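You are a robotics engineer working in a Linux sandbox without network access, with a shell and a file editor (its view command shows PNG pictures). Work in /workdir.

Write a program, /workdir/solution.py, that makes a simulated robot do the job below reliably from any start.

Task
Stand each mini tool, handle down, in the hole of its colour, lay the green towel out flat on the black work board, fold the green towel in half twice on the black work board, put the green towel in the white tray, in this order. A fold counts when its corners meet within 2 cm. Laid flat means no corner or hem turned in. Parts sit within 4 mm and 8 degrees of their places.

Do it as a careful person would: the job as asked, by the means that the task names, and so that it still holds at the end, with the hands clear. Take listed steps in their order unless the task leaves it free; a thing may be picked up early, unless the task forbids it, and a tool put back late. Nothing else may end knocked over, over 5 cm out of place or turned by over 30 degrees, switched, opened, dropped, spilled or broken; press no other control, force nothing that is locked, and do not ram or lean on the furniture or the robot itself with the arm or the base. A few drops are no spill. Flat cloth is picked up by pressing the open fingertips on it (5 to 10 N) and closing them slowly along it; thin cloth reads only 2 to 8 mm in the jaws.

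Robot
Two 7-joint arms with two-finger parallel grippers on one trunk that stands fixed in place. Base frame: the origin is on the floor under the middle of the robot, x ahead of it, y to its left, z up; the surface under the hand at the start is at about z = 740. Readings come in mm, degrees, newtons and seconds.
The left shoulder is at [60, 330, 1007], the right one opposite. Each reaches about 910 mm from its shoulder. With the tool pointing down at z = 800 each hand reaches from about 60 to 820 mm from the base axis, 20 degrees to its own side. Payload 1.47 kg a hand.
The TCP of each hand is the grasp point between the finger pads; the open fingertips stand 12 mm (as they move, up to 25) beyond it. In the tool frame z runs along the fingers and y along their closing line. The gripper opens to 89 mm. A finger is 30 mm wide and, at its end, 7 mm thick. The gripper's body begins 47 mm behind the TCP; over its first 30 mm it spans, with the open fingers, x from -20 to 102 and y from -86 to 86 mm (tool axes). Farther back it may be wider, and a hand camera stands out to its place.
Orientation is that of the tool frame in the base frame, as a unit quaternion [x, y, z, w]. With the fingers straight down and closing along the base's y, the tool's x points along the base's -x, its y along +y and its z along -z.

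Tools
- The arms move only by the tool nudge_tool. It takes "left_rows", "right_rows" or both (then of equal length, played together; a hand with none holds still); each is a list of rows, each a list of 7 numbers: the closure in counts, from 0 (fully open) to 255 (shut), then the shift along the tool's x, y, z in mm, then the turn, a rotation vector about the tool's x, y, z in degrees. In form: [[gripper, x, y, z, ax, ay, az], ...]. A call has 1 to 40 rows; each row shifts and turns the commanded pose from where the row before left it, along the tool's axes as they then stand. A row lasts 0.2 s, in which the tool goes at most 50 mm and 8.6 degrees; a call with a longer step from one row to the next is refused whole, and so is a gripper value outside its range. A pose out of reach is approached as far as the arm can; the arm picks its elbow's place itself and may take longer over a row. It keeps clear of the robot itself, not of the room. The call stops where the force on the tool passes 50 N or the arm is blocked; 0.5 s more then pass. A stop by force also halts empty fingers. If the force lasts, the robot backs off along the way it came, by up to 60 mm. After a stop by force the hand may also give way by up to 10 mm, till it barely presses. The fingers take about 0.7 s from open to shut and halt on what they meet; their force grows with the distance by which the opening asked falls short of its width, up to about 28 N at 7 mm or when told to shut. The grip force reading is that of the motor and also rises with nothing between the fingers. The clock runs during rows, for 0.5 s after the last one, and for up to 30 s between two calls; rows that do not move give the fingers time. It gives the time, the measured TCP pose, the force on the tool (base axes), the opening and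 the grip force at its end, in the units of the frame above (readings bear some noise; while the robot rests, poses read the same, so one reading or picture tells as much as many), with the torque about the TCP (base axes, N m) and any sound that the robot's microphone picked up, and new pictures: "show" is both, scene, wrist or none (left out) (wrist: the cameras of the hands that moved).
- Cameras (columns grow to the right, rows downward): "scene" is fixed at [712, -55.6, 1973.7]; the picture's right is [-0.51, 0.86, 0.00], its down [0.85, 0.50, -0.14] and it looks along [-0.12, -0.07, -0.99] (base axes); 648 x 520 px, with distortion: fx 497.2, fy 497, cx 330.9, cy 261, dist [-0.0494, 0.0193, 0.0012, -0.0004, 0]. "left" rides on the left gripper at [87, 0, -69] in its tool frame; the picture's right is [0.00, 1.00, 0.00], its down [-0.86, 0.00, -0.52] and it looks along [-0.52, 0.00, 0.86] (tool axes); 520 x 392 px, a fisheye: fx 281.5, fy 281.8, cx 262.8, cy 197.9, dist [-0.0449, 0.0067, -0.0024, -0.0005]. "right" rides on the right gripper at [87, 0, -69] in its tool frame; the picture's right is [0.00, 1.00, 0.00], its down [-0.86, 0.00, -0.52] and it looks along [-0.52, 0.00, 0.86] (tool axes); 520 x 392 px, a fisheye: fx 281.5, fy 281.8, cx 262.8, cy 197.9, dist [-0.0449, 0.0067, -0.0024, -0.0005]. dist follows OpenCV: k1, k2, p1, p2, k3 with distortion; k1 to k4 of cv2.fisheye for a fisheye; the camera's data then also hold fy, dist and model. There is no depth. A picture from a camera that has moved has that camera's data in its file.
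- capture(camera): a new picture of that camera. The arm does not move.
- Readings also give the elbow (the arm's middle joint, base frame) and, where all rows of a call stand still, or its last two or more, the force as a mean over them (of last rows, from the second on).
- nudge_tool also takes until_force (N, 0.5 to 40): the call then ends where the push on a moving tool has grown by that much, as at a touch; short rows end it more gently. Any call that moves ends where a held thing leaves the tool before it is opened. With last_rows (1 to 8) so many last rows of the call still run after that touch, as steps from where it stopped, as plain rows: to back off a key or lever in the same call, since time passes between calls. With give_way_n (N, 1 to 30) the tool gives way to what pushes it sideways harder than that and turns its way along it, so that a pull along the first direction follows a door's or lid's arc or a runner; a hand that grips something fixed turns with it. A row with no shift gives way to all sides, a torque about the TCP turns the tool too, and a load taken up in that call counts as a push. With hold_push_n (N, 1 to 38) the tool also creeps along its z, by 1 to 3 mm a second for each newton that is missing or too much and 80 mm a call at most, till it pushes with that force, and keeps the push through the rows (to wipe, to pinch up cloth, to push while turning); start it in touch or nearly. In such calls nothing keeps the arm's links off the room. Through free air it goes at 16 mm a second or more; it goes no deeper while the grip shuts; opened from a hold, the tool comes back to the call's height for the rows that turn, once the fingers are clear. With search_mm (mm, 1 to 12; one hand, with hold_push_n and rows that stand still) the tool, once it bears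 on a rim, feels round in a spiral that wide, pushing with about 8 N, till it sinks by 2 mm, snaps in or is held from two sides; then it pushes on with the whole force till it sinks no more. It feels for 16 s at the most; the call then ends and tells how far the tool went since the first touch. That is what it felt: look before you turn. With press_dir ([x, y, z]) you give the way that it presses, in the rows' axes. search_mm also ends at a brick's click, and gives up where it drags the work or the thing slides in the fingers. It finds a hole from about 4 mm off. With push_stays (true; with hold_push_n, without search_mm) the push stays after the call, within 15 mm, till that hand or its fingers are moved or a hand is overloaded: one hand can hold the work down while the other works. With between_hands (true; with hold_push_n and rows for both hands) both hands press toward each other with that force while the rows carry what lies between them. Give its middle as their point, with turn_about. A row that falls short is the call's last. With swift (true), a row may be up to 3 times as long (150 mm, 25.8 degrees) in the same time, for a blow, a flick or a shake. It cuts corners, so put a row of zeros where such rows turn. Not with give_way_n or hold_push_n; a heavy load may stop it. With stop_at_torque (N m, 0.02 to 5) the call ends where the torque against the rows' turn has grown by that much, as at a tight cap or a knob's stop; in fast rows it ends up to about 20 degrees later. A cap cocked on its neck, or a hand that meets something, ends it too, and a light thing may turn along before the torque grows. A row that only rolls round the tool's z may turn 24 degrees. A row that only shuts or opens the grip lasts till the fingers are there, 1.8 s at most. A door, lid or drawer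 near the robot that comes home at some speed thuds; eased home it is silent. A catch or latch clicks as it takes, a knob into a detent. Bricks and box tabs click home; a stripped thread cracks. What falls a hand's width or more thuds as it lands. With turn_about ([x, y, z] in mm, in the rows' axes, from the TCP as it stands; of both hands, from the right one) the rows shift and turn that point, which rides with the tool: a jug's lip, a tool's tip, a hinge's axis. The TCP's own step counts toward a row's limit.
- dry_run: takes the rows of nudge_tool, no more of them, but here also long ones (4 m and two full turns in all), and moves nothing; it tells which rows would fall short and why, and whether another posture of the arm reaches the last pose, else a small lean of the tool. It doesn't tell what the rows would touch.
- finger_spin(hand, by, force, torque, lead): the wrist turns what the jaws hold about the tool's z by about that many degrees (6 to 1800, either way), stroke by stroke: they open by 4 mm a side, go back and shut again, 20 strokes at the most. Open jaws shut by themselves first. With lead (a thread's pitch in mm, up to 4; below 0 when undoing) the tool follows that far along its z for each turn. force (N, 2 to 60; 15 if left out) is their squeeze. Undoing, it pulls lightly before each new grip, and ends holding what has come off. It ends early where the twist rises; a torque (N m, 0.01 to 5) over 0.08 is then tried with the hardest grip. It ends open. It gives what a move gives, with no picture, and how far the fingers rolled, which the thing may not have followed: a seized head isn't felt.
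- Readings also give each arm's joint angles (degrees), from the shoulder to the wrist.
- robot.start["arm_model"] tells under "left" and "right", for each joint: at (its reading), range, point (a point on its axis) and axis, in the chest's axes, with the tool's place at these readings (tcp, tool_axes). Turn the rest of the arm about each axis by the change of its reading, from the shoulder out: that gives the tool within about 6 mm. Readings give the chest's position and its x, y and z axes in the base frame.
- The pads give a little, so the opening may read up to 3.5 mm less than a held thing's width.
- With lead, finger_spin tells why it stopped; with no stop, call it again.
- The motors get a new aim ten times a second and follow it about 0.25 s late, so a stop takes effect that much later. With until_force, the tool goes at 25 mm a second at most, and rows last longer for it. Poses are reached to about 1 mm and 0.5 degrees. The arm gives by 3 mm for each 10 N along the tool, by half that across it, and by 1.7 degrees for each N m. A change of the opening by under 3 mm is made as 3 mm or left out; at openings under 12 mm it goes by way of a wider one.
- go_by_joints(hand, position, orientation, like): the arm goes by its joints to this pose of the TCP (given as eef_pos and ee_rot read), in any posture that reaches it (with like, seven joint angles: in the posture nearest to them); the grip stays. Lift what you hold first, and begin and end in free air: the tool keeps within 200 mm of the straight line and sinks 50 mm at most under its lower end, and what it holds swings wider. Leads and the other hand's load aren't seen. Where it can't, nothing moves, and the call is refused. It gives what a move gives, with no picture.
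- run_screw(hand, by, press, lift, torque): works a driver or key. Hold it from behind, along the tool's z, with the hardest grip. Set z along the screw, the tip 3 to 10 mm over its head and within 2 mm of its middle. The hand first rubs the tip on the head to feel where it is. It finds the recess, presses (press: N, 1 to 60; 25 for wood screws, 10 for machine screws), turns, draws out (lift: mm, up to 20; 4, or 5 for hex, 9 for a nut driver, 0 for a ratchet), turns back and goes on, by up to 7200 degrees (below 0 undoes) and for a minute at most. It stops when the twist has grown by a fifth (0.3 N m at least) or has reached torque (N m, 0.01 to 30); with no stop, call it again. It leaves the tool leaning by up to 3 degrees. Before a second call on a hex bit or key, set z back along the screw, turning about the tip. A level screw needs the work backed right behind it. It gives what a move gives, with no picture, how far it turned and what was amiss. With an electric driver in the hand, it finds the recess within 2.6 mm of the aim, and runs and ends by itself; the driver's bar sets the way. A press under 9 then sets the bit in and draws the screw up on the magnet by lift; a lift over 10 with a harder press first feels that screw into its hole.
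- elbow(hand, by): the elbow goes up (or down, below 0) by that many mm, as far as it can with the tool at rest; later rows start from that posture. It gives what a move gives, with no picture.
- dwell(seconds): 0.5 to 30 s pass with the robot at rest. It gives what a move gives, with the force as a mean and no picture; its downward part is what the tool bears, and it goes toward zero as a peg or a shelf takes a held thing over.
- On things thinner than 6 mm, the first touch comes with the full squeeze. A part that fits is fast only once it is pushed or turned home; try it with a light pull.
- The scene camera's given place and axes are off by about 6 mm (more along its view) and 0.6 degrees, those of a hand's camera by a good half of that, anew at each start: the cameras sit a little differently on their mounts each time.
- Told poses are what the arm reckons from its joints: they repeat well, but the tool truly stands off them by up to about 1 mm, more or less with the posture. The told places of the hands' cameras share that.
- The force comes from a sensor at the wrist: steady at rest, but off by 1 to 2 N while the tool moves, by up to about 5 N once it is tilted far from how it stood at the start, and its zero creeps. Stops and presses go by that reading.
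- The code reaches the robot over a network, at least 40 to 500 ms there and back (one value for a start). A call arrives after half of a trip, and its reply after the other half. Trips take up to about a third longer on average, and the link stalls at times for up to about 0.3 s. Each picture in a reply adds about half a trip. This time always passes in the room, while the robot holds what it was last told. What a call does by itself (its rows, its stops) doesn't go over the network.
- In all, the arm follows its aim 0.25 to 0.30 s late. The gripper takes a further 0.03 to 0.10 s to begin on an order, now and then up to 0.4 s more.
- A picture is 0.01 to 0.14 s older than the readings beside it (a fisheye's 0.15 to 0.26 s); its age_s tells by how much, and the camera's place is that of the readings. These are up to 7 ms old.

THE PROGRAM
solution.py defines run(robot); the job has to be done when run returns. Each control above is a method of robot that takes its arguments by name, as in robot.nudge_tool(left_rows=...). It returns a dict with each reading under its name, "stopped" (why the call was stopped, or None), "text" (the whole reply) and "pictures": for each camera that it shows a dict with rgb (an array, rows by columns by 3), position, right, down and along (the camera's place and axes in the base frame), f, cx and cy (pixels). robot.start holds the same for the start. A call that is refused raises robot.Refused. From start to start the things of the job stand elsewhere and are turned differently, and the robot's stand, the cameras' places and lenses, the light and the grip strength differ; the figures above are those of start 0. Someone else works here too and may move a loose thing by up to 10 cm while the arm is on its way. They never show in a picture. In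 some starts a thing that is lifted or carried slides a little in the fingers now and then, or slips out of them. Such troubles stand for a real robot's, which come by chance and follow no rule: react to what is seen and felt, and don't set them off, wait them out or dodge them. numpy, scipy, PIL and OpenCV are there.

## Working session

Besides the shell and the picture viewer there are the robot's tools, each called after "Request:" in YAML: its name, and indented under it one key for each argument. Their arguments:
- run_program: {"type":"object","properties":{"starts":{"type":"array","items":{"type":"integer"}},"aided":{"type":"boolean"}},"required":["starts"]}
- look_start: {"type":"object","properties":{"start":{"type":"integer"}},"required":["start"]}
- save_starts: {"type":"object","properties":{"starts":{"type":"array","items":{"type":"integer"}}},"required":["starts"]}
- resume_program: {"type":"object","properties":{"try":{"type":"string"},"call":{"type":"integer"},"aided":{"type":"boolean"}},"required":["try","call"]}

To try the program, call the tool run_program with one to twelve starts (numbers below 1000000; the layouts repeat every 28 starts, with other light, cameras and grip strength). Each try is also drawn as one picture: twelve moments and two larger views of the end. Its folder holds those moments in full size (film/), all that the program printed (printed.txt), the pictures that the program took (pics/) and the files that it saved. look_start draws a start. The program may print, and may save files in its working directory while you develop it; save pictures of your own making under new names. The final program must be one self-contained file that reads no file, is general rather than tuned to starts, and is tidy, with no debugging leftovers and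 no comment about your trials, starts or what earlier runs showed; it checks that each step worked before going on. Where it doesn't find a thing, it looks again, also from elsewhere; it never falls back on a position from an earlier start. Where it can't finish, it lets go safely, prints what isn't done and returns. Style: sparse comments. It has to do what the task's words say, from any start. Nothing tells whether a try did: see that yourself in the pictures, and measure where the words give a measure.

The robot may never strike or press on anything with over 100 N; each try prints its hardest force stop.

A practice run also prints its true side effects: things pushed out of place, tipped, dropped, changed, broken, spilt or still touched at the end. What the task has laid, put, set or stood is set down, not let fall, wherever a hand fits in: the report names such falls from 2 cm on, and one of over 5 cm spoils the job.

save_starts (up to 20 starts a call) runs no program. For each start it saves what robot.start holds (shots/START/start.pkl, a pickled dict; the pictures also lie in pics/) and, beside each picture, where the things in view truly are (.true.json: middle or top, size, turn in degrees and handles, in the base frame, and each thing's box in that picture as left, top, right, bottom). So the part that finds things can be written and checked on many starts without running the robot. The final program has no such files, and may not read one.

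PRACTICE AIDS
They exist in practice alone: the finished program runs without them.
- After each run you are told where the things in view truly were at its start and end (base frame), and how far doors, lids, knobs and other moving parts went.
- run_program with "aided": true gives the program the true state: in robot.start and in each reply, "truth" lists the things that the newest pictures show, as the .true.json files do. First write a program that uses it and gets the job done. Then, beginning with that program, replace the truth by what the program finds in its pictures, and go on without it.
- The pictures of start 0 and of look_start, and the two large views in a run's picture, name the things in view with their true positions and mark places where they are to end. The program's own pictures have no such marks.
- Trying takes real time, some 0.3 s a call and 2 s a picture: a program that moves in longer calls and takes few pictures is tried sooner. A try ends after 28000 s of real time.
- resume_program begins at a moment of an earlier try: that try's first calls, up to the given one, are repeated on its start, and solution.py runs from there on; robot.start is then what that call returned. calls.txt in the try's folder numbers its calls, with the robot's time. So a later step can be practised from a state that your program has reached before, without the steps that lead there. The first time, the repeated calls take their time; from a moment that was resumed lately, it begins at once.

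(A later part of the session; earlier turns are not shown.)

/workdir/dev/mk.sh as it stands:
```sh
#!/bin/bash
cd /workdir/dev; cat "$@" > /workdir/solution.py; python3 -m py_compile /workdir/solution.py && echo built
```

```bash
cd /workdir/src; ls; wc -l *.py; cat mk.sh; cat core.py; cat x5.py
```

```text
S.json
b.sh
core.py
core_v2.py
dbg.py
dbg_tools.py
dbg_towel.py
mk.sh
mkx.py
r.sh
rep.sh
see_tools.py
see_tools_v2.py
see_towel.py
see_towel_v2.py
tools.py
tools_v2.py
towel.py
towel_old.py
towel_v2.py
towel_v3.py
towel_v4.py
v.json
v0.json
x1.py
x10.py
x11.py
x12.py
x13.py
x14.py
x15.py
x16.py
x17.py
x18.py
x2.py
x3.py
x4.py
x5.py
x6.py
x7.py
x8.py
x9.py
xc.py
xg.py
xr.py
xt.py
   317 core.py
   314 core_v2.py
    47 dbg.py
    22 dbg_tools.py
    22 dbg_towel.py
    14 mkx.py
   171 see_tools.py
   157 see_tools_v2.py
    94 see_towel.py
    82 see_towel_v2.py
   288 tools.py
   202 tools_v2.py
   428 towel.py
   244 towel_old.py
   306 towel_v2.py
   349 towel_v3.py
   369 towel_v4.py
   116 x1.py
    25 x10.py
    31 x11.py
    28 x12.py
    13 x13.py
    14 x14.py
    14 x15.py
    13 x16.py
    16 x17.py
    11 x18.py
    15 x2.py
   127 x3.py
    59 x4.py
    20 x5.py
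    13 x6.py
    26 x7.py
    19 x8.py
    24 x9.py
   105 xc.py
    38 xg.py
    11 xr.py
    13 xt.py
  4177 total
cd /workdir/src; python3 mkx.py v.json core.py dbg.py see_tools.py tools.py dbg_tools.py see_towel.py towel.py dbg_towel.py x5.py
import copy
import itertools
import math

import cv2
import numpy as np
from scipy.optimize import least_squares
from scipy.spatial.transform import Rotation

X, Y, Z = np.eye(3)
HANDS = ("left", "right")
FULL_OPEN = 88.7
CAMERA, CAMERA_TILT = np.array([87.0, 0, -69]), 31
UPRIGHT = (0, 10, 0, 90, 0, 80)
CRUISE = 990
ELBOW_BEND = 44  # a straighter elbow can tip over to its other side


class Trouble(Exception):
    pass


def unit(v):
    v = np.asarray(v, float)
    return v / (np.linalg.norm(v) + 1e-12)


def norm(v):
    return float(np.linalg.norm(v))


def flat(v):
    return np.array([v[0], v[1], 0.0])


def at_height(p, z):
    return np.array([p[0], p[1], float(z)])


def heading(v):
    return math.degrees(math.atan2(v[1], v[0]))


def turn(axis, degrees):
    x, y, z = unit(axis)
    k = np.array([[0, -z, y], [z, 0, -x], [-y, x, 0]])
    t = math.radians(degrees)
    return np.eye(3) + math.sin(t) * k + (1 - math.cos(t)) * k @ k


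def rotvec(R):
    return Rotation.from_matrix(R).as_rotvec()


def frame(camera_side, fingers=-Z):
    """Tool orientation with the fingers along `fingers` and the camera toward `camera_side`."""
    z = unit(fingers)
    x = unit(camera_side - z * (camera_side @ z))
    return np.column_stack([x, np.cross(z, x), z])


def finger_reach(width):
    return float(np.interp(width, [0, 12, 26, 37, 54, 72.5, 88.8], [24.8, 25.3, 25.2, 24.3, 22.3, 18.6, 12.3]))


def between(a, b, step, degrees):
    return max(1, math.ceil(norm(b[0] - a[0]) / step), math.ceil(math.degrees(norm(rotvec(a[1].T @ b[1]))) / degrees))


def blend(a, b, n):
    w = rotvec(a[1].T @ b[1])
    return [(a[0] + (b[0] - a[0]) * k / n, a[1] @ Rotation.from_rotvec(w * k / n).as_matrix()) for k in range(1, n + 1)]


class Camera:
    def __init__(self, picture, opening=None):
        self.opening = opening
        self.rgb = np.ascontiguousarray(picture["rgb"], dtype=np.uint8)
        self.pos = np.array(picture["position"], float)
        axes = np.array([picture["right"], picture["down"], picture["along"]], float).T
        self.R = Rotation.from_matrix(axes).as_matrix()
        self.f = np.array([picture["f"], picture.get("fy", picture["f"])], float)
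        self.c = np.array([picture["cx"], picture["cy"]], float)
        self.k = np.array(picture.get("dist", np.zeros(5)), float)
        self.fisheye = picture.get("model") == "fisheye"

    def corrected(self, error):
        """This camera shifted (mm) and turned (degrees) along its own axes."""
        other = copy.copy(self)
        other.pos = self.pos + self.R @ error[:3]
        other.R = self.R @ Rotation.from_rotvec(error[3:], degrees=True).as_matrix()
        return other

    def project(self, points):
        points = np.asarray(points, float)
        q = (points.reshape(-1, 3) - self.pos) @ self.R
        k = self.k
        if self.fisheye:
            r = np.hypot(q[:, 0], q[:, 1]) + 1e-9
            t = np.minimum(np.arctan2(r, q[:, 2]), 1.5)
            t2 = t * t
            uv = q[:, :2] * (t * (1 + t2 * (k[0] + t2 * (k[1] + t2 * (k[2] + t2 * k[3])))) / r)[:, None]
        else:
            x, y = np.clip(q[:, :2] / np.maximum(q[:, 2:], 1), -2, 2).T
            r = x * x + y * y
            g = 1 + r * (k[0] + r * (k[1] + r * k[4]))
            uv = np.column_stack([x * g + 2 * k[2] * x * y + k[3] * (r + 2 * x * x),
                                  y * g + k[2] * (r + 2 * y * y) + 2 * k[3] * x * y])
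        return (uv * self.f + self.c).reshape(points.shape[:-1] + (2,))

    def rays(self, pixels):
        K = np.array([[self.f[0], 0, self.c[0]], [0, self.f[1], self.c[1]], [0, 0, 1]])
        undo = cv2.fisheye.undistortPoints if self.fisheye else cv2.undistortPoints
        xy = undo(np.asarray(pixels, float).reshape(-1, 1, 2), K, self.k).reshape(-1, 2)
        d = np.column_stack([xy, np.ones(len(xy))]) @ self.R.T
        return d / np.linalg.norm(d, axis=1, keepdims=True)

    def on_level(self, pixels, z):
        d = self.rays(pixels)
        return self.pos + d * ((z - self.pos[2]) / np.minimum(d[:, 2], -1e-3))[:, None]

    def sees(self, points):
        """Whether the points fall in the picture and clear of the camera's own gripper."""
        uv = self.project(points)
        inside = ((uv > 2) & (uv < np.array(self.rgb.shape[1::-1]) - 3)).all(-1)
        if self.opening is None:
            return inside
        across, down = np.moveaxis((uv - self.c) / self.f, -1, 0)
        gap = (abs(across) < self.opening / 290 - 0.03) & (down < 0.5)
        tips = 0.14 + np.clip(1.3 * abs(abs(across) - 0.45) - 0.05, 0, 0.25) if self.opening > 80 else 0.08
        return inside & (np.hypot(across, down) < 0.97) & (gap | (down < tips))

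    def sample(self, points, image=None):
        uv = self.project(points).astype(np.float32)
        return cv2.remap(self.rgb if image is None else image, uv[..., 0], uv[..., 1], cv2.INTER_LINEAR)


class Grid:
    """Points of a level patch: rows run along `u`, columns to its left."""

    def __init__(self, centre, half_u, half_v, step, u=X):
        self.u, self.v, self.step = unit(flat(u)), unit(np.cross(Z, u)), step
        self.origin = np.asarray(centre, float) - self.u * half_u - self.v * half_v
        rows, cols = np.mgrid[:int(2 * half_u / step) + 1, :int(2 * half_v / step) + 1]
        self.points = self.point(np.stack([cols, rows], -1))

    def point(self, cell):
        cell = np.asarray(cell, float) * self.step
        return self.origin + cell[..., 1:] * self.u + cell[..., :1] * self.v


class Arm:
    def __init__(self, start, hand):
        m = start["arm_model"][hand]
        chest, axes = np.array(start["chest position"], float), np.array(start["chest axes"], float)
        self.home, self.limits = np.array(m["at"], float), np.array(m["range"], float) + [5, -5]
        self.limits[3, 0] = ELBOW_BEND
        self.points = np.array(m["point"]) @ axes + chest
        self.axes = np.array([unit(a) for a in np.array(m["axis"]) @ axes])
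        self.tcp = np.array(m["tcp"]) @ axes + chest
        self.R = Rotation.from_matrix((np.array(m["tool_axes"]) @ axes).T).as_matrix()
        self.shoulder = self.points[0]

    def forward(self, q):
        R, t = np.eye(3), np.zeros(3)
        points, axes = np.zeros((7, 3)), np.zeros((7, 3))
        for i in range(7):
            points[i], axes[i] = R @ self.points[i] + t, R @ self.axes[i]
            S = turn(axes[i], q[i] - self.home[i])
            R, t = S @ R, S @ (t - points[i]) + points[i]
        return R @ self.tcp + t, R @ self.R, points, axes

    def solve(self, q, p, R, rounds=12):
        q = np.array(q, float)
        for _ in range(rounds):
            p0, R0, points, axes = self.forward(q)
            error = np.r_[p - p0, 200 * rotvec(R @ R0.T)]
            if norm(error) < 0.5:
                break
            J = np.r_[np.cross(axes, p0 - points).T, 200 * axes.T]
            for _ in range(3):
                d = np.degrees(J.T @ np.linalg.solve(J @ J.T + 100 * np.eye(6), error))
                stuck = ((q + d < self.limits[:, 0]) & (d < 0)) | ((q + d > self.limits[:, 1]) & (d > 0))
                if not stuck.any():
                    break
                J[:, stuck] = 0
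            q = np.clip(q + d * min(1, 15 / (abs(d).max() + 1e-9)), self.limits[:, 0], self.limits[:, 1])
        return q, norm(error)

    def follow(self, q, poses):
        """Joint angles along straight moves through `poses`, and the largest miss."""
        trace, miss, last = [np.array(q, float)], 0.0, self.forward(q)[:2]
        for pose in poses:
            for p, R in blend(last, pose, between(last, pose, 40, 10)):
                q, error = self.solve(trace[-1], p, R)
                trace.append(q)
                miss = max(miss, error)
            last = pose
        return np.array(trace), miss


class Robot:
    def __init__(self, robot):
        self.api, self.state, self.pictures = robot, robot.start, {}
        self.arms = {h: Arm(robot.start, h) for h in HANDS}
        self.asked = {h: self.width(h) for h in HANDS}
        self.mount_error = {name: np.zeros(6) for name in (*HANDS, "scene")}
        self.note(robot.start)

    def note(self, reply):
        if "left_eef_pos" in reply:
            self.state = reply
        for name, picture in (reply.get("pictures") or {}).items():
            cam = Camera(picture, self.width(name) if name in HANDS else None)
            self.pictures[name] = cam.corrected(self.mount_error[name])
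        return reply

    def pose(self, h):
        return np.array(self.state[h + "_eef_pos"], float), Rotation.from_quat(self.state[h + "_ee_rot"]).as_matrix()

    def joints(self, h):
        return np.array(self.state[h + "_joint angles"], float)

    def width(self, h):
        return float(self.state[h + "_gripper_width"])

    def force(self, h):
        return np.array(self.state[h + "_contact_force"], float)

    def look(self, camera):
        self.note(self.api.capture(camera=camera))
        return self.pictures[camera]

    @staticmethod
    def row(width, shift=(0, 0, 0), spin=(0, 0, 0)):
        return [float(np.clip(255 * (1 - width / FULL_OPEN), 0, 255)), *map(float, shift), *map(float, spin)]

    def play(self, rows, show="none", **options):
        return self.note(self.api.nudge_tool(**{h + "_rows": r for h, r in rows.items()}, show=show, **options))

    def go(self, goals, step=45, degrees=8, width=None, look=False, **options):
        """Straight moves through each hand's poses; returns why it stopped early, or None."""
        self.asked.update(width or {})
        last = {h: self.pose(h) for h in goals}
        path = {h: [] for h in goals}
        for poses in zip(*goals.values()):
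            n = max(between(last[h], pose, step, degrees) for h, pose in zip(goals, poses))
            for h, pose in zip(goals, poses):
                path[h] += blend(last[h], pose, n)
                last[h] = pose
        if look:
            path = {h: poses + poses[-1:] * 3 for h, poses in path.items()}
        total = len(next(iter(path.values())))
        for first in range(0, total, 40):
            rows = {}
            for h in goals:
                poses = [self.pose(h)] + path[h][first:first + 40]
                rows[h] = [self.row(self.asked[h], R.T @ (q - p), np.degrees(rotvec(R.T @ S)))
                           for (p, R), (q, S) in zip(poses, poses[1:])]
            reply = self.play(rows, "wrist" if look and first + 40 >= total else "none", **options)
            if reply["stopped"]:
                return reply["stopped"]
            if any(norm(self.pose(h)[0] - path[h][:first + 40][-1][0]) > 12 for h in goals):
                return "fell short"
        return None

    def move(self, goals, **options):
        why = self.go(goals, **options)
        if why:
            raise Trouble("a move ended early: " + why)

    def shift(self, shifts, n=1, width=None, rest=0, show="none", **options):
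        """Shifts from the commanded pose in `n` rows, easing the grip to `width` on the way."""
        rows = {}
        for h, shift in shifts.items():
            begin, end = self.asked[h], self.asked[h] if width is None else width
            step = self.pose(h)[1].T @ shift / n
            rows[h] = [self.row(begin + (end - begin) * (k + 1) / n, step) for k in range(n)] + [self.row(end)] * rest
            self.asked[h] = end
        return self.play(rows, show, **options)

    def posture(self, h, pose, seed=UPRIGHT):
        """Joint angles near `seed` that reach the pose, or None."""
        arm, found = self.arms[h], []
        for roll in (-120, 0, 120):
            trace, miss = arm.follow([*seed, roll], [pose])
            if miss < 1:
                found.append(trace[-1])
        return min(found, key=lambda q: abs(q[2] - seed[2]) + abs(q[4] - seed[4]) + abs(q[6]), default=None)

    def fly(self, h, pose, seed=UPRIGHT, width=None, look=True):
        """Goes to a pose high above the work, by the joints if a straight move would end in a poor posture."""
        q = self.posture(h, pose, seed)
        if q is None:
            raise Trouble("a pose is out of reach")
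        trace, miss = self.arms[h].follow(self.joints(h), [pose])
        if miss > 1 or abs(trace[-1] - q).max() > 35:
            p, R = self.pose(h)
            if p[2] < CRUISE:
                self.go({h: [(at_height(p, CRUISE), R)]})
            try:
                self.note(self.api.go_by_joints(hand=h, position=[float(c) for c in pose[0]], like=[float(a) for a in q],
                                                orientation=Rotation.from_matrix(pose[1]).as_quat().tolist()))
            except self.api.Refused:
                print("No way by the joints; going straight.")
        self.move({h: [pose]}, width=width and {h: width}, look=look)
        return self.pictures.get(h)

    def viewpoint(self, h, target, height, side, above_centre=15):
        """A pose that shows `target` from as nearly overhead as the arm allows, the camera toward `side`."""
        back = unit(flat(self.arms[h].shoulder - target))
        for distance in range(0, 500, 30):
            eye = target + Z * height + back * distance
            R = frame(side, target - eye) @ turn(Y, CAMERA_TILT - above_centre)
            if self.posture(h, (eye - R @ CAMERA - back * 15, R)) is not None:
                return eye - R @ CAMERA, R
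        raise Trouble("a place is out of sight")

V = dict(spr=1, spr1=0, push=24, po=50, b1=-1, pl=25, pr=15, over=13, inl=18, inr=30, gap=62, over3=18, f=34, H=185, adv=22, rel=40, in3=50, tools=0, tray=1, dx=0, dy=-2, step=7,
         tilt=52, tilt3=25, sp=[(0, 10), (12, 10)],
         paths=[(100, [(149, 160), (130, 135), (110, 115)]), (60, [(90, 95), (76, 50), (47, 22), (20, 9), (15, 9)])])
def run(robot):
    V.update(VARIANTS[START]); log(VARIANTS[START])
    bot = Robot(robot); tools = Tools(bot); T = Towel(bot, tools)
    attempt(tools.survey, 3)
    for _ in range(3):
        if not T.free(): break
        attempt(tools.survey, 3)
    park(bot, 'right')
    try:
        V['tools'] and tools.run()
    except Trouble:
        import traceback; log(traceback.format_exc()[-500:]); park(bot, 'left')
    attempt(T.lay_out, 2, T.let_go)
    attempt(T.first_fold, 3, lambda: (T.let_go(), T.look(), T.spread()))
    for step in (T.second_fold, T.into_tray):
        attempt(step, 3, lambda: (T.let_go(), T.look()))
```

```bash
cd /workdir/src; cat towel.py
```

```text
PINCH_OPENING = 50
SIDES = {"left": 1, "right": -1}


def tip_pose(tip, R, opening=10):
    """The pose that puts the fingers' lowest edge at `tip`."""
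    lower = R[:, 0] * 15 * np.sign(R[2, 0]) * (abs(R[2, 0]) > 0.05)
    lower = lower + R[:, 1] * (opening / 2 + 3) * np.sign(R[2, 1]) * (abs(R[2, 1]) > 0.05) * Z
    return tip - R[:, 2] * finger_reach(opening) + lower, R


def pin_pose(pin, side, tilt, opening):
    """The pose that puts the far finger's inner edge on `pin`, the near finger lower by `tilt`."""
    R = frame(side, turn(-Y, tilt) @ -Z)
    return pin - R[:, 2] * finger_reach(opening) - R[:, 1] * np.sign(R[0, 1]) * opening / 2, R


def scoop_pose(lip, tilt, opening, u=X):
    """The pose that puts the lower pad's end on `lip`, the fingers tipped by `tilt` toward `u`."""
    R = frame(np.cross(Z, u), turn(np.cross(u, Z), tilt) @ -Z)
    return lip - R[:, 2] * finger_reach(opening) + R[:, 1] * opening / 2, R


class Towel:
    """Lays the towel out, folds it twice and puts it in the tray."""

    def __init__(self, bot, tools):
        self.bot, self.tools = bot, tools
        self.seen = self.board_edge = self.tray = self.lane = None
        self.doubted = np.zeros(3)

    @property
    def block(self):
        return self.tools.block

    def mark(self, tag):
        pass

    def look(self, around=None, height=430, z=BOARD + 2):
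        if around is None:
            around = self.block.centre - Y * 235 if self.seen is None else self.seen.centre
        for offset in (0 * X, 0 * X, -Y * 150, Y * 120, -X * 150, X * 120):
            target = at_height(around + offset, BOARD)
            cam = self.bot.fly("right", self.bot.viewpoint("right", target, height, Y, 13), width=FULL_OPEN)
            seen = find_towel(cam, target, z=z, board_edge=self.board_edge)
            if seen and seen.whole:
                self.seen = seen
                return seen
            around, height = seen.centre - offset if seen else around, min(height + 50, 470)
        raise Trouble("the towel is not in sight")

    def find_tray(self):
        around = self.seen.centre - Y * 300 if self.tray is None else self.tray[0]
        for offset in (0 * X, 0 * X, -Y * 120, Y * 120, -X * 120):
            target = at_height(around + offset, TRAY_RIM)
            cam = self.bot.fly("right", self.bot.viewpoint("right", target, 380, Y), width=FULL_OPEN)
            tray = find_tray(cam, target)
            if tray and norm(tray[0] - target) < 70:
                self.tray = tray
                return
            around = tray[0] - offset if tray else around
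        raise Trouble("the tray is not in sight")

    def leaning(self, h, tips, R, toward, most=45):
        """`R` with the fingers tipped `toward` just enough to reach all `tips`, or None."""
        for lean in range(0, most + 1, 3):
            S = turn(np.cross(-Z, toward), lean) @ R
            if all(self.bot.posture(h, tip_pose(tip, S)) is not None for tip in tips):
                return S
        return None

    def bring(self, poses, opening):
        """Brings the hands, one after the other, over the given poses, and checks that the towel is still there."""
        bot = self.bot
        for h in sorted(poses, reverse=True):
            p, R = poses[h]
            high = at_height(p, CRUISE) - Y * 90 * (h == "right" and len(poses) > 1)
            while bot.posture(h, (high, R)) is None:
                high = high + unit(flat(bot.arms[h].shoulder - high)) * 20
            bot.fly(h, (high, R), look=False)
        bot.move({h: [(p + Z * 120, R)] for h, (p, R) in poses.items()}, width=dict.fromkeys(poses, opening), look=True)
        self.mark('shown %s' % [self.seen.mismatch(bot.pictures[h]) for h in poses])
        if norm(self.seen.centre - self.doubted) > 5 and min(self.seen.mismatch(bot.pictures[h]) for h in poses) > 0.2:
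            self.doubted = self.seen.centre
            raise Trouble("the towel may have been moved")

    def touch(self, poses, opening, push):
        bot = self.bot
        bot.move({h: [(p + Z * 35, R), (p + Z * 2, R)] for h, (p, R) in poses.items()}, width=dict.fromkeys(poses, opening))
        bot.shift(dict.fromkeys(poses, 0 * Z), 5, hold_push_n=push)

    def drag(self, poses, shifts):
        """Presses on the towel and draws it along."""
        self.touch(poses, 8, 4)
        n = math.ceil(max(norm(shift) for shift in shifts.values()) / 10)
        self.bot.shift({h: flat(shift) for h, shift in shifts.items()}, n, rest=1, hold_push_n=4)
        self.bot.shift(dict.fromkeys(poses, Z * 90), 3)

    def free(self):
        """Draws the towel out from under the block while the left hand lifts that a little. False if it lay free."""
        near, far = self.look().corners[1:3]
        u = unit(far - near)
        v = np.cross(Z, u)
        hem = min(np.linspace(near, far, 80) + v * TOWEL[1], key=self.block.clearance)
        depth = -self.block.clearance(hem)
        self.mark('depth %.1f' % depth)
        if depth < -1:
            return False
        tip = (near + far) / 2 + v * 35
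        tip = tip + u * np.clip((hem - tip) @ u, -120, 120)
        R = self.leaning("right", [tip + Z * 120], frame(Y), X)
        if R is None:
            raise Trouble("the towel is out of reach")
        poses = {"right": tip_pose(tip, R)}
        self.bring(poses, 8)
        self.tools.lift_block()
        try:
            self.drag(poses, {"right": -v * (depth + 18)})
        finally:
            self.tools.lower_block()
        return True

    def slide(self, centre, u):
        """Presses on the leading part of the flat towel and slides it to a new place."""
        now = self.seen
        Rz = turn(Z, heading(u) - heading(now.u))
        poses, shifts = {}, {}
        for h in HANDS:
            side = now.v * SIDES[h] * 125
            ahead = (centre + Rz @ side - now.centre - side) @ now.u > 0
            for x in range({"left": 90, "right": 120}[h] if ahead else -110, -170, -15):
                tip = now.centre + now.u * x + side
                while self.block.clearance(tip) < 62:
                    tip = tip - now.v * 4
                goal = centre + Rz @ (tip - now.centre)
                R = self.leaning(h, [tip + Z * 120, goal + Z * 80], frame(-SIDES[h] * Y), X, most=33)
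                if R is not None:
                    poses[h], shifts[h] = tip_pose(tip, R), goal - tip
                    break
        if not poses:
            raise Trouble("the towel is out of reach")
        self.bring(poses, 8)
        self.drag(poses, shifts)
        self.clear_left()
        self.look(centre)

    def clear_left(self):
        p, R = self.bot.pose("left")
        if p[1] < self.block.centre[1]:
            away = (np.array([400, self.block.centre[1] + 40, CRUISE]), frame(-Y))
            self.bot.go({"left": [(at_height(p + unit(flat(away[0] - p)) * 20, max(p[2], 935)), R), away]})
            if norm(self.bot.pose("left")[0] - away[0]) > 40:
                park(self.bot, "left")

    def pinch_spots(self):
        corners = self.seen.corners
        left, right = corners[[0, 3]].mean(0) + self.seen.u * V['b1'], corners[[1, 2]].mean(0)
        return {"left": left - self.seen.v * V['pl'], "right": right + self.seen.v * V['pr']}

    def is_flat(self):
        seen = self.seen
        return (abs(seen.lengths - TOWEL[0]).max() < 19 and abs(seen.widths - TOWEL[1]).max() < 18
                and seen.area > 0.94 * TOWEL.prod())

    def lay_out(self):
        self.look()
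        self.board_edge = find_board_edge(self.bot.pictures["right"], self.seen.centre[1])
        if self.board_edge is None:
            raise Trouble("the work board is not in sight")
        self.find_tray()
        self.lane = min(self.block.holes[:, 1].min() - 217, self.tray[0][1] + 330)
        self.spread()

    def spread(self):
        """Slides the towel until it lies wholly on the board, and to and fro while it has a ridge."""
        home = np.array([self.board_edge + TOWEL[0] / 2 + 16, self.lane, BOARD + 2])
        for _ in range(6):
            points = self.seen.points[::5]
            if not self.is_flat():
                self.slide(home - X * 100 * (self.seen.centre[0] > home[0] - 45), X)
            elif points[:, 0].min() < self.board_edge + 3 or min(map(self.block.clearance, points)) < 14:
                self.slide(home, X)
            else:
                return
        raise Trouble("the towel doesn't lie flat on the board")

    def within_reach(self):
        def reached(spot, v):
            return self.block.clearance(spot) > 60 and self.bot.posture("left", tip_pose(spot + Z * 60, frame(-v))) is not None

        for _ in range(3):
            if reached(self.pinch_spots()["left"], self.seen.v):
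                return
            x = self.seen.centre[0]
            while not reached(np.array([x + 12, self.lane + 124, BOARD]), Y) and x > 480:
                x -= 8
            self.slide(np.array([x, self.lane, BOARD + 2]), X)
        raise Trouble("the towel is out of reach")

    def pinch(self, spots):
        """Pinches up the top layer and lifts it a little."""
        bot = self.bot
        poses = {h: tip_pose(tip, R, V['po']) for h, (tip, R) in spots.items()}
        self.bring(poses, V['po'])
        self.touch(poses, V['po'], 7)
        self.mark('touch')
        bot.shift(dict.fromkeys(spots, X * 0.1), 8, width=0, rest=3, hold_push_n=7)
        bot.shift(dict.fromkeys(spots, Z * 22), 2, rest=1)
        self.mark('up')
        if min(bot.width(h) for h in spots) < 1:
            raise Trouble("the pinch is empty")

    def hangs_even(self):
        """Whether the corners of the half-lifted towel lie alike on both sides of the hands."""
        tips = {h: self.bot.pose(h)[0] for h in HANDS}
        v = unit(flat(tips["left"] - tips["right"]))
        u = np.cross(v, Z)
        for h, tip in tips.items():
            ends = {end: find_towel(self.bot.pictures[h], tip + u * end * 125 - v * SIDES[h] * 20, 75) for end in (-1, 1)}
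            if all(ends.values()):
                near, far = (seen.points[np.argmax(seen.points @ (u * end + v * SIDES[h]))] - tip for end, seen in ends.items())
                self.mark('CHK %.0f %.0f' % ((near + far) @ u, (far - near) @ v))
                if abs((near + far) @ u) > 26 or abs((far - near) @ v + 3) > 11:
                    return False
        return True

    def first_fold(self):
        """Lifts the towel by its middle line, sweeps the hanging halves until they trail, and lays them down."""
        bot = self.bot
        self.within_reach()
        spots = {h: (tip, frame(-SIDES[h] * self.seen.v)) for h, tip in self.pinch_spots().items()}
        self.pinch(spots)
        spots = {h: (tip + self.seen.v * SIDES[h] * V['spr1'], R) for h, (tip, R) in spots.items()}
        bot.move({h: [tip_pose(tip + Z * 100, R)] for h, (tip, R) in spots.items()}, step=20, look=True)
        self.mark('half')
        if min(bot.width(h) for h in HANDS) < 1 or not self.hangs_even():
            raise Trouble("the pinch isn't on the towel's middle line")
        bot.move({h: [tip_pose(tip + Z * 205 - X * 70, R)] for h, (tip, R) in spots.items()}, step=20)
        span, paths = norm(spots["left"][0] - spots["right"][0]), {}
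        for h in HANDS:
            end, R = np.array([self.board_edge + 210, self.lane - 5 + SIDES[h] * span / 2, BOARD + 1]), frame(-SIDES[h] * Y)
            S = self.leaning(h, [end + X * 22 + Z * 90], R, X)
            paths[h] = [tip_pose(end - X * back + Z * up, S if back < 200 else R)
                        for back, up in ((290, 198), (160, 156), (77, 84), (12, 22), (0, 7))]
        bot.move({h: path[:1] + path[:1] * 3 for h, path in paths.items()}, step=22)
        bot.move({h: path[1:] + path[-1:] * 3 for h, path in paths.items()}, step=18)
        self.mark('laid')
        bot.shift(dict.fromkeys(HANDS, X * 8), 2, width=32)
        bot.move({h: [(bot.pose(h)[0] + shift, bot.pose(h)[1]) for shift in ([22, 0, 10], [14, 0, 60])] for h in HANDS}, step=18)
        self.clear_left()
        self.look(np.array([self.board_edge + 125, self.lane, BOARD]), 330)

    def twist(self, spot, moves):
        """Presses the right hand's open fingers on the folded towel, then shifts and turns it."""
        bot, rows = self.bot, []
        R = frame(X if sum(spin for _, spin in moves) > 30 else Y)
        pose = tip_pose(at_height(spot, BOARD + 3), R, FULL_OPEN)
        bot.move({"right": [(pose[0] + Z * 90, R)]}, width={"right": FULL_OPEN})
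        self.touch({"right": pose}, FULL_OPEN, 5)
        for shift, spin in moves:
            n = max(2, math.ceil(norm(flat(shift)) / 10), math.ceil(abs(spin) / 6))
            for _ in range(n):
                rows.append(bot.row(FULL_OPEN, R.T @ flat(shift) / n, (0, 0, -spin / n)))
                R = turn(Z, spin / n) @ R
        for first in range(0, len(rows), 39):
            bot.play({"right": rows[first:first + 39] + [bot.row(FULL_OPEN)]}, hold_push_n=5)
        bot.shift({"right": Z * 90}, 3)

    def to_edge(self, spin, insets, y, over, tolerance):
        """Turns the towel lengthwise, by `spin`, and slides its near side `over` the board's edge, its left side to `y`.
        Returns the points of that side which lie `insets` from its left end."""
        seen = self.seen
        width, depth = sorted((seen.widths.mean(), seen.lengths.mean()))
        goal = np.array([self.board_edge + depth / 2 - over, y - width / 2, BOARD])
        if seen.lengths.mean() < seen.widths.mean():
            pivot = np.array([self.board_edge + math.hypot(depth, width) / 2, self.lane, BOARD])
            self.twist(seen.centre, [(pivot - seen.centre, 0), (0 * Z, spin - heading(seen.u)), (goal - pivot, 0)])
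        elif norm(flat(goal - seen.centre)) > 15:
            self.twist(seen.centre, [(goal - seen.centre, -heading(seen.u))])
        for _ in range(5):
            seen = self.look(goal, 300)
            if norm(flat(seen.centre - goal)) > 35 or seen.lengths.mean() < seen.widths.mean():
                raise Trouble("the towel didn't slide along")
            edge = find_board_edge(self.bot.pictures["right"], seen.centre[1]) or self.board_edge
            spots = [seen.edge(seen.corners[0] - seen.v * inset + seen.u * 50, -seen.u) for inset in insets]
            excess = np.array([edge - over - spot[0] for spot in spots])
            self.mark('overhang %s edge %.1f' % (over - excess, edge))
            if abs(excess).max() < tolerance and abs(heading(seen.u)) < 6:
                self.board_edge = edge
                return spots
            spin = -heading(np.cross(spots[0] - spots[-1], Z) if len(spots) > 1 else seen.u)
            shift = X * (excess.mean() + np.clip(excess.mean(), -2, 2))
            self.twist(np.mean(spots, axis=0) + X * 80, [(shift, spin)])
        raise Trouble("the towel doesn't stay at the board's edge")

    def edge_pinch(self, spots, side, depth, layers):
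        """Grips all layers at the overhang: one finger pins them, the other takes their edges from below the board's top."""
        bot, height = self.bot, BOARD + 1.2 * layers
        pins = {h: at_height(spot + X * depth, height) for h, spot in spots.items()}
        wide, narrow = depth + 11, max(pin[0] for pin in pins.values()) - self.board_edge + 3.5

        def tilt(opening):
            return math.degrees(math.asin((height - BOARD + 7.2) / (opening + 7)))

        poses = {h: pin_pose(pin, side, tilt(wide), wide) for h, pin in pins.items()}
        self.bring(poses, wide)
        self.touch(poses, wide, 7)
        stages = ([(tilt(w), w) for w in np.linspace(wide, narrow, 8)], [(t, narrow) for t in np.linspace(tilt(narrow), 2, 7)],
                  [(2, w) for w in np.linspace(narrow, 0, 7)])
        for stage in stages:
            rows = {}
            for h, pin in pins.items():
                poses = [pin_pose(pin, side, *step) for step in stage]
                rows[h] = [bot.row(w, R.T @ (q - p), np.degrees(rotvec(R.T @ S)))
                           for (p, R), (q, S), (_, w) in zip(poses, poses[1:], stage[1:])] + [bot.row(stage[-1][1])] * 2
                bot.asked[h] = stage[-1][1]
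            bot.play(rows, hold_push_n=7)
        self.mark('shut')
        bot.shift(dict.fromkeys(pins, Z * 30), 3, rest=3, show="wrist")
        self.mark('up')
        if min(bot.width(h) for h in pins) < 1:
            raise Trouble("the pinch is empty")

    def far_hem(self, near, half):
        """The points of the lying far hem that the hands belong on, from their pictures."""
        far = {}
        for h, point in near.items():
            seen = find_towel(self.bot.pictures[h], point - X * 15, half)
            if not seen:
                raise Trouble("the towel's far end is not in sight")
            corner = seen.points[np.argmax(seen.points @ (X + Y * SIDES[h]))]
            far[h] = at_height(seen.edge(corner - Y * SIDES[h] * self.insets[h] - X * 30, X), BOARD)
        self.mark('far %s' % list(far.values()))
        return far

    def second_fold(self):
        """Takes the near hem's two layers in both hands and lays them on the far hem."""
        bot, R = self.bot, frame(-Y)
        lead, other = HANDS
        self.insets = {lead: V['inl'], other: V['inr']}
        insets = (self.insets["left"], min(self.seen.lengths.mean(), self.seen.widths.mean()) - self.insets["right"])
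        spots = dict(zip(HANDS, self.to_edge(-90, insets, self.block.holes[:, 1].min() - V['gap'], V['over'], 2.5)))
        self.edge_pinch(spots, -Y, V['f'], 2)
        tips = {h: at_height(bot.pose(h)[0] + Y * SIDES[h] * V['spr'], BOARD) for h in HANDS}
        bot.move({h: [tip_pose(tip + Z * 110, R), tip_pose(tip + Z * V['H'] - X * 15, R)] for h, tip in tips.items()},
                 step=16, look=True)
        far = {h: tip + X * 185 for h, tip in tips.items()}
        for half, path in V['paths']:
            far = self.far_hem(far, half)
            v = unit(far["left"] - far["right"])
            u, R = np.cross(v, Z), frame(-v)
            ends = {lead: far[lead] + v * V['dy'] + u * V['dx']}
            ends[other] = ends[lead] + v * SIDES[other] * norm(tips["left"] - tips["right"])
            leans = {h: self.leaning(h, [end + u * 11 + Z * 50], R, X) for h, end in ends.items()}
            bot.move({h: [tip_pose(end - u * back + Z * up, R if up > 60 else leans[h]) for back, up in path]
                      for h, end in ends.items()}, step=V['step'], look=True)
        self.mark('laid')
        bot.shift(dict.fromkeys(HANDS, u * V['adv']), 4, width=V['rel'], rest=2)
        bot.shift(dict.fromkeys(HANDS, Z * 70 - u * 8), 6)
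        bot.shift({"right": Z * 30 - Y * 90}, 2)
        self.clear_left()
        self.look((ends["left"] + ends["right"]) / 2 - u * 75, 300, BOARD + 4)

    def scoop(self, spot):
        """Sets the right hand's lower finger as a ramp at the board's edge, slides the towel onto it and grips all layers."""
        bot, tilt, opening = self.bot, V['tilt'], 34
        lip = np.array([self.board_edge - 12, spot[1], BOARD + 6])
        bot.fly("right", scoop_pose(at_height(lip + X * 40, CRUISE - 25), 15, opening), width=opening, look=False)
        bot.move({"right": [scoop_pose(lip + Z * up, tilt, opening) for up in (50, 0)]}, step=30)
        for way in (-Z, X):
            bot.shift({"right": way * 18}, 14, until_force=2.5)
            lip += way * (way @ (bot.pose("right")[0] - scoop_pose(lip, tilt, opening)[0]) - 0.7)
            bot.move({"right": [scoop_pose(lip, tilt, opening)]})
        self.mark('lip %.1f %.1f' % (lip[0] - self.board_edge, lip[2] - BOARD))
        if not -7 < lip[2] - BOARD < 1 or abs(lip[0] - self.board_edge) > 5:
            raise Trouble("the finger didn't find the board's edge")
        tip = spot + X * 125 + Y * 15
        R = self.leaning("left", [tip + Z * 120], frame(-Y), -Y, most=30)
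        if R is None:
            raise Trouble("the towel is out of reach")
        poses = {"left": tip_pose(at_height(tip, BOARD + 4), R)}
        self.bring(poses, 8)
        self.drag(poses, {"left": X * (lip[0] - spot[0] - V['push'])})
        self.mark('pushed')
        self.clear_left()
        bot.move({"right": [scoop_pose(lip + X * ahead + Z * up, tilt, opening) for ahead, up in V['sp']]}, step=4)
        bot.shift({"right": 0 * Z}, 8, width=0, rest=3, show="wrist")
        self.mark('shut')

    def into_tray(self):
        bot, inset = self.bot, V['in3']
        spot = self.to_edge(90, [inset], np.clip(-90, self.lane + 40, self.lane + 110), -9, 7)[0]
        self.mark('ready ' + gaps().split('fold2')[1])
        width, depth = self.seen.widths.mean(), self.seen.lengths.mean()
        self.find_tray()
        self.scoop(spot)
        centre, u = self.tray
        hang = depth - 14
        end = at_height(centre, TRAY_FLOOR + 8) - u * (depth / 2 - 35) + np.cross(Z, u) * (width / 2 - inset)
        top = end + u * hang + Z * (hang + 35)
        lean = next((t for t in range(6, 40, 3) if bot.posture("right", scoop_pose(top, t, 5, u)) is not None), 40)
        start = np.array([self.board_edge, spot[1], BOARD])
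        lifts = [scoop_pose(start + X * 45 + Z * 100, 25, 5), scoop_pose(start + X * hang + Z * (hang + 45), 10, 5)]
        bot.move({"right": lifts + [scoop_pose(top, lean, 5, u)]}, step=20, look=True)
        self.mark('up')
        bot.move({"right": [scoop_pose(end + u * a * hang + Z * b * hang, lean if b > 0.6 else V['tilt3'], 5, u)
                            for a, b in ((0.92, 0.98), (0.68, 0.82), (0.33, 0.44), (0.1, 0.1), (0, 0))]}, step=14)
        self.mark('laid ' + gaps().split('fold2')[1])
        R = bot.pose("right")[1]
        bot.shift({"right": R[:, 1] * 11}, 4, width=26, rest=1)
        bot.shift({"right": -u * 22}, 5)
        bot.shift({"right": -R[:, 2] * 90}, 8)
        self.look(centre, 330, TRAY_FLOOR + 5)

    def let_go(self):
        """Lowers what the hands hold, opens them and takes them up."""
        bot = self.bot
        shut = [h for h in HANDS if bot.asked[h] == 0]
        if shut:
            drop = min(bot.pose(h)[0][2] for h in shut) - BOARD - 32
            bot.shift(dict.fromkeys(shut, -Z * drop), int(np.clip(drop / 5, 1, 40)), until_force=5)
            bot.shift(dict.fromkeys(shut, Z), 3, width=45, rest=2)
        low = [h for h in HANDS if bot.pose(h)[0][2] < BOARD + 110]
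        if low:
            bot.shift(dict.fromkeys(low, Z * 90), 4)
        self.clear_left()
```

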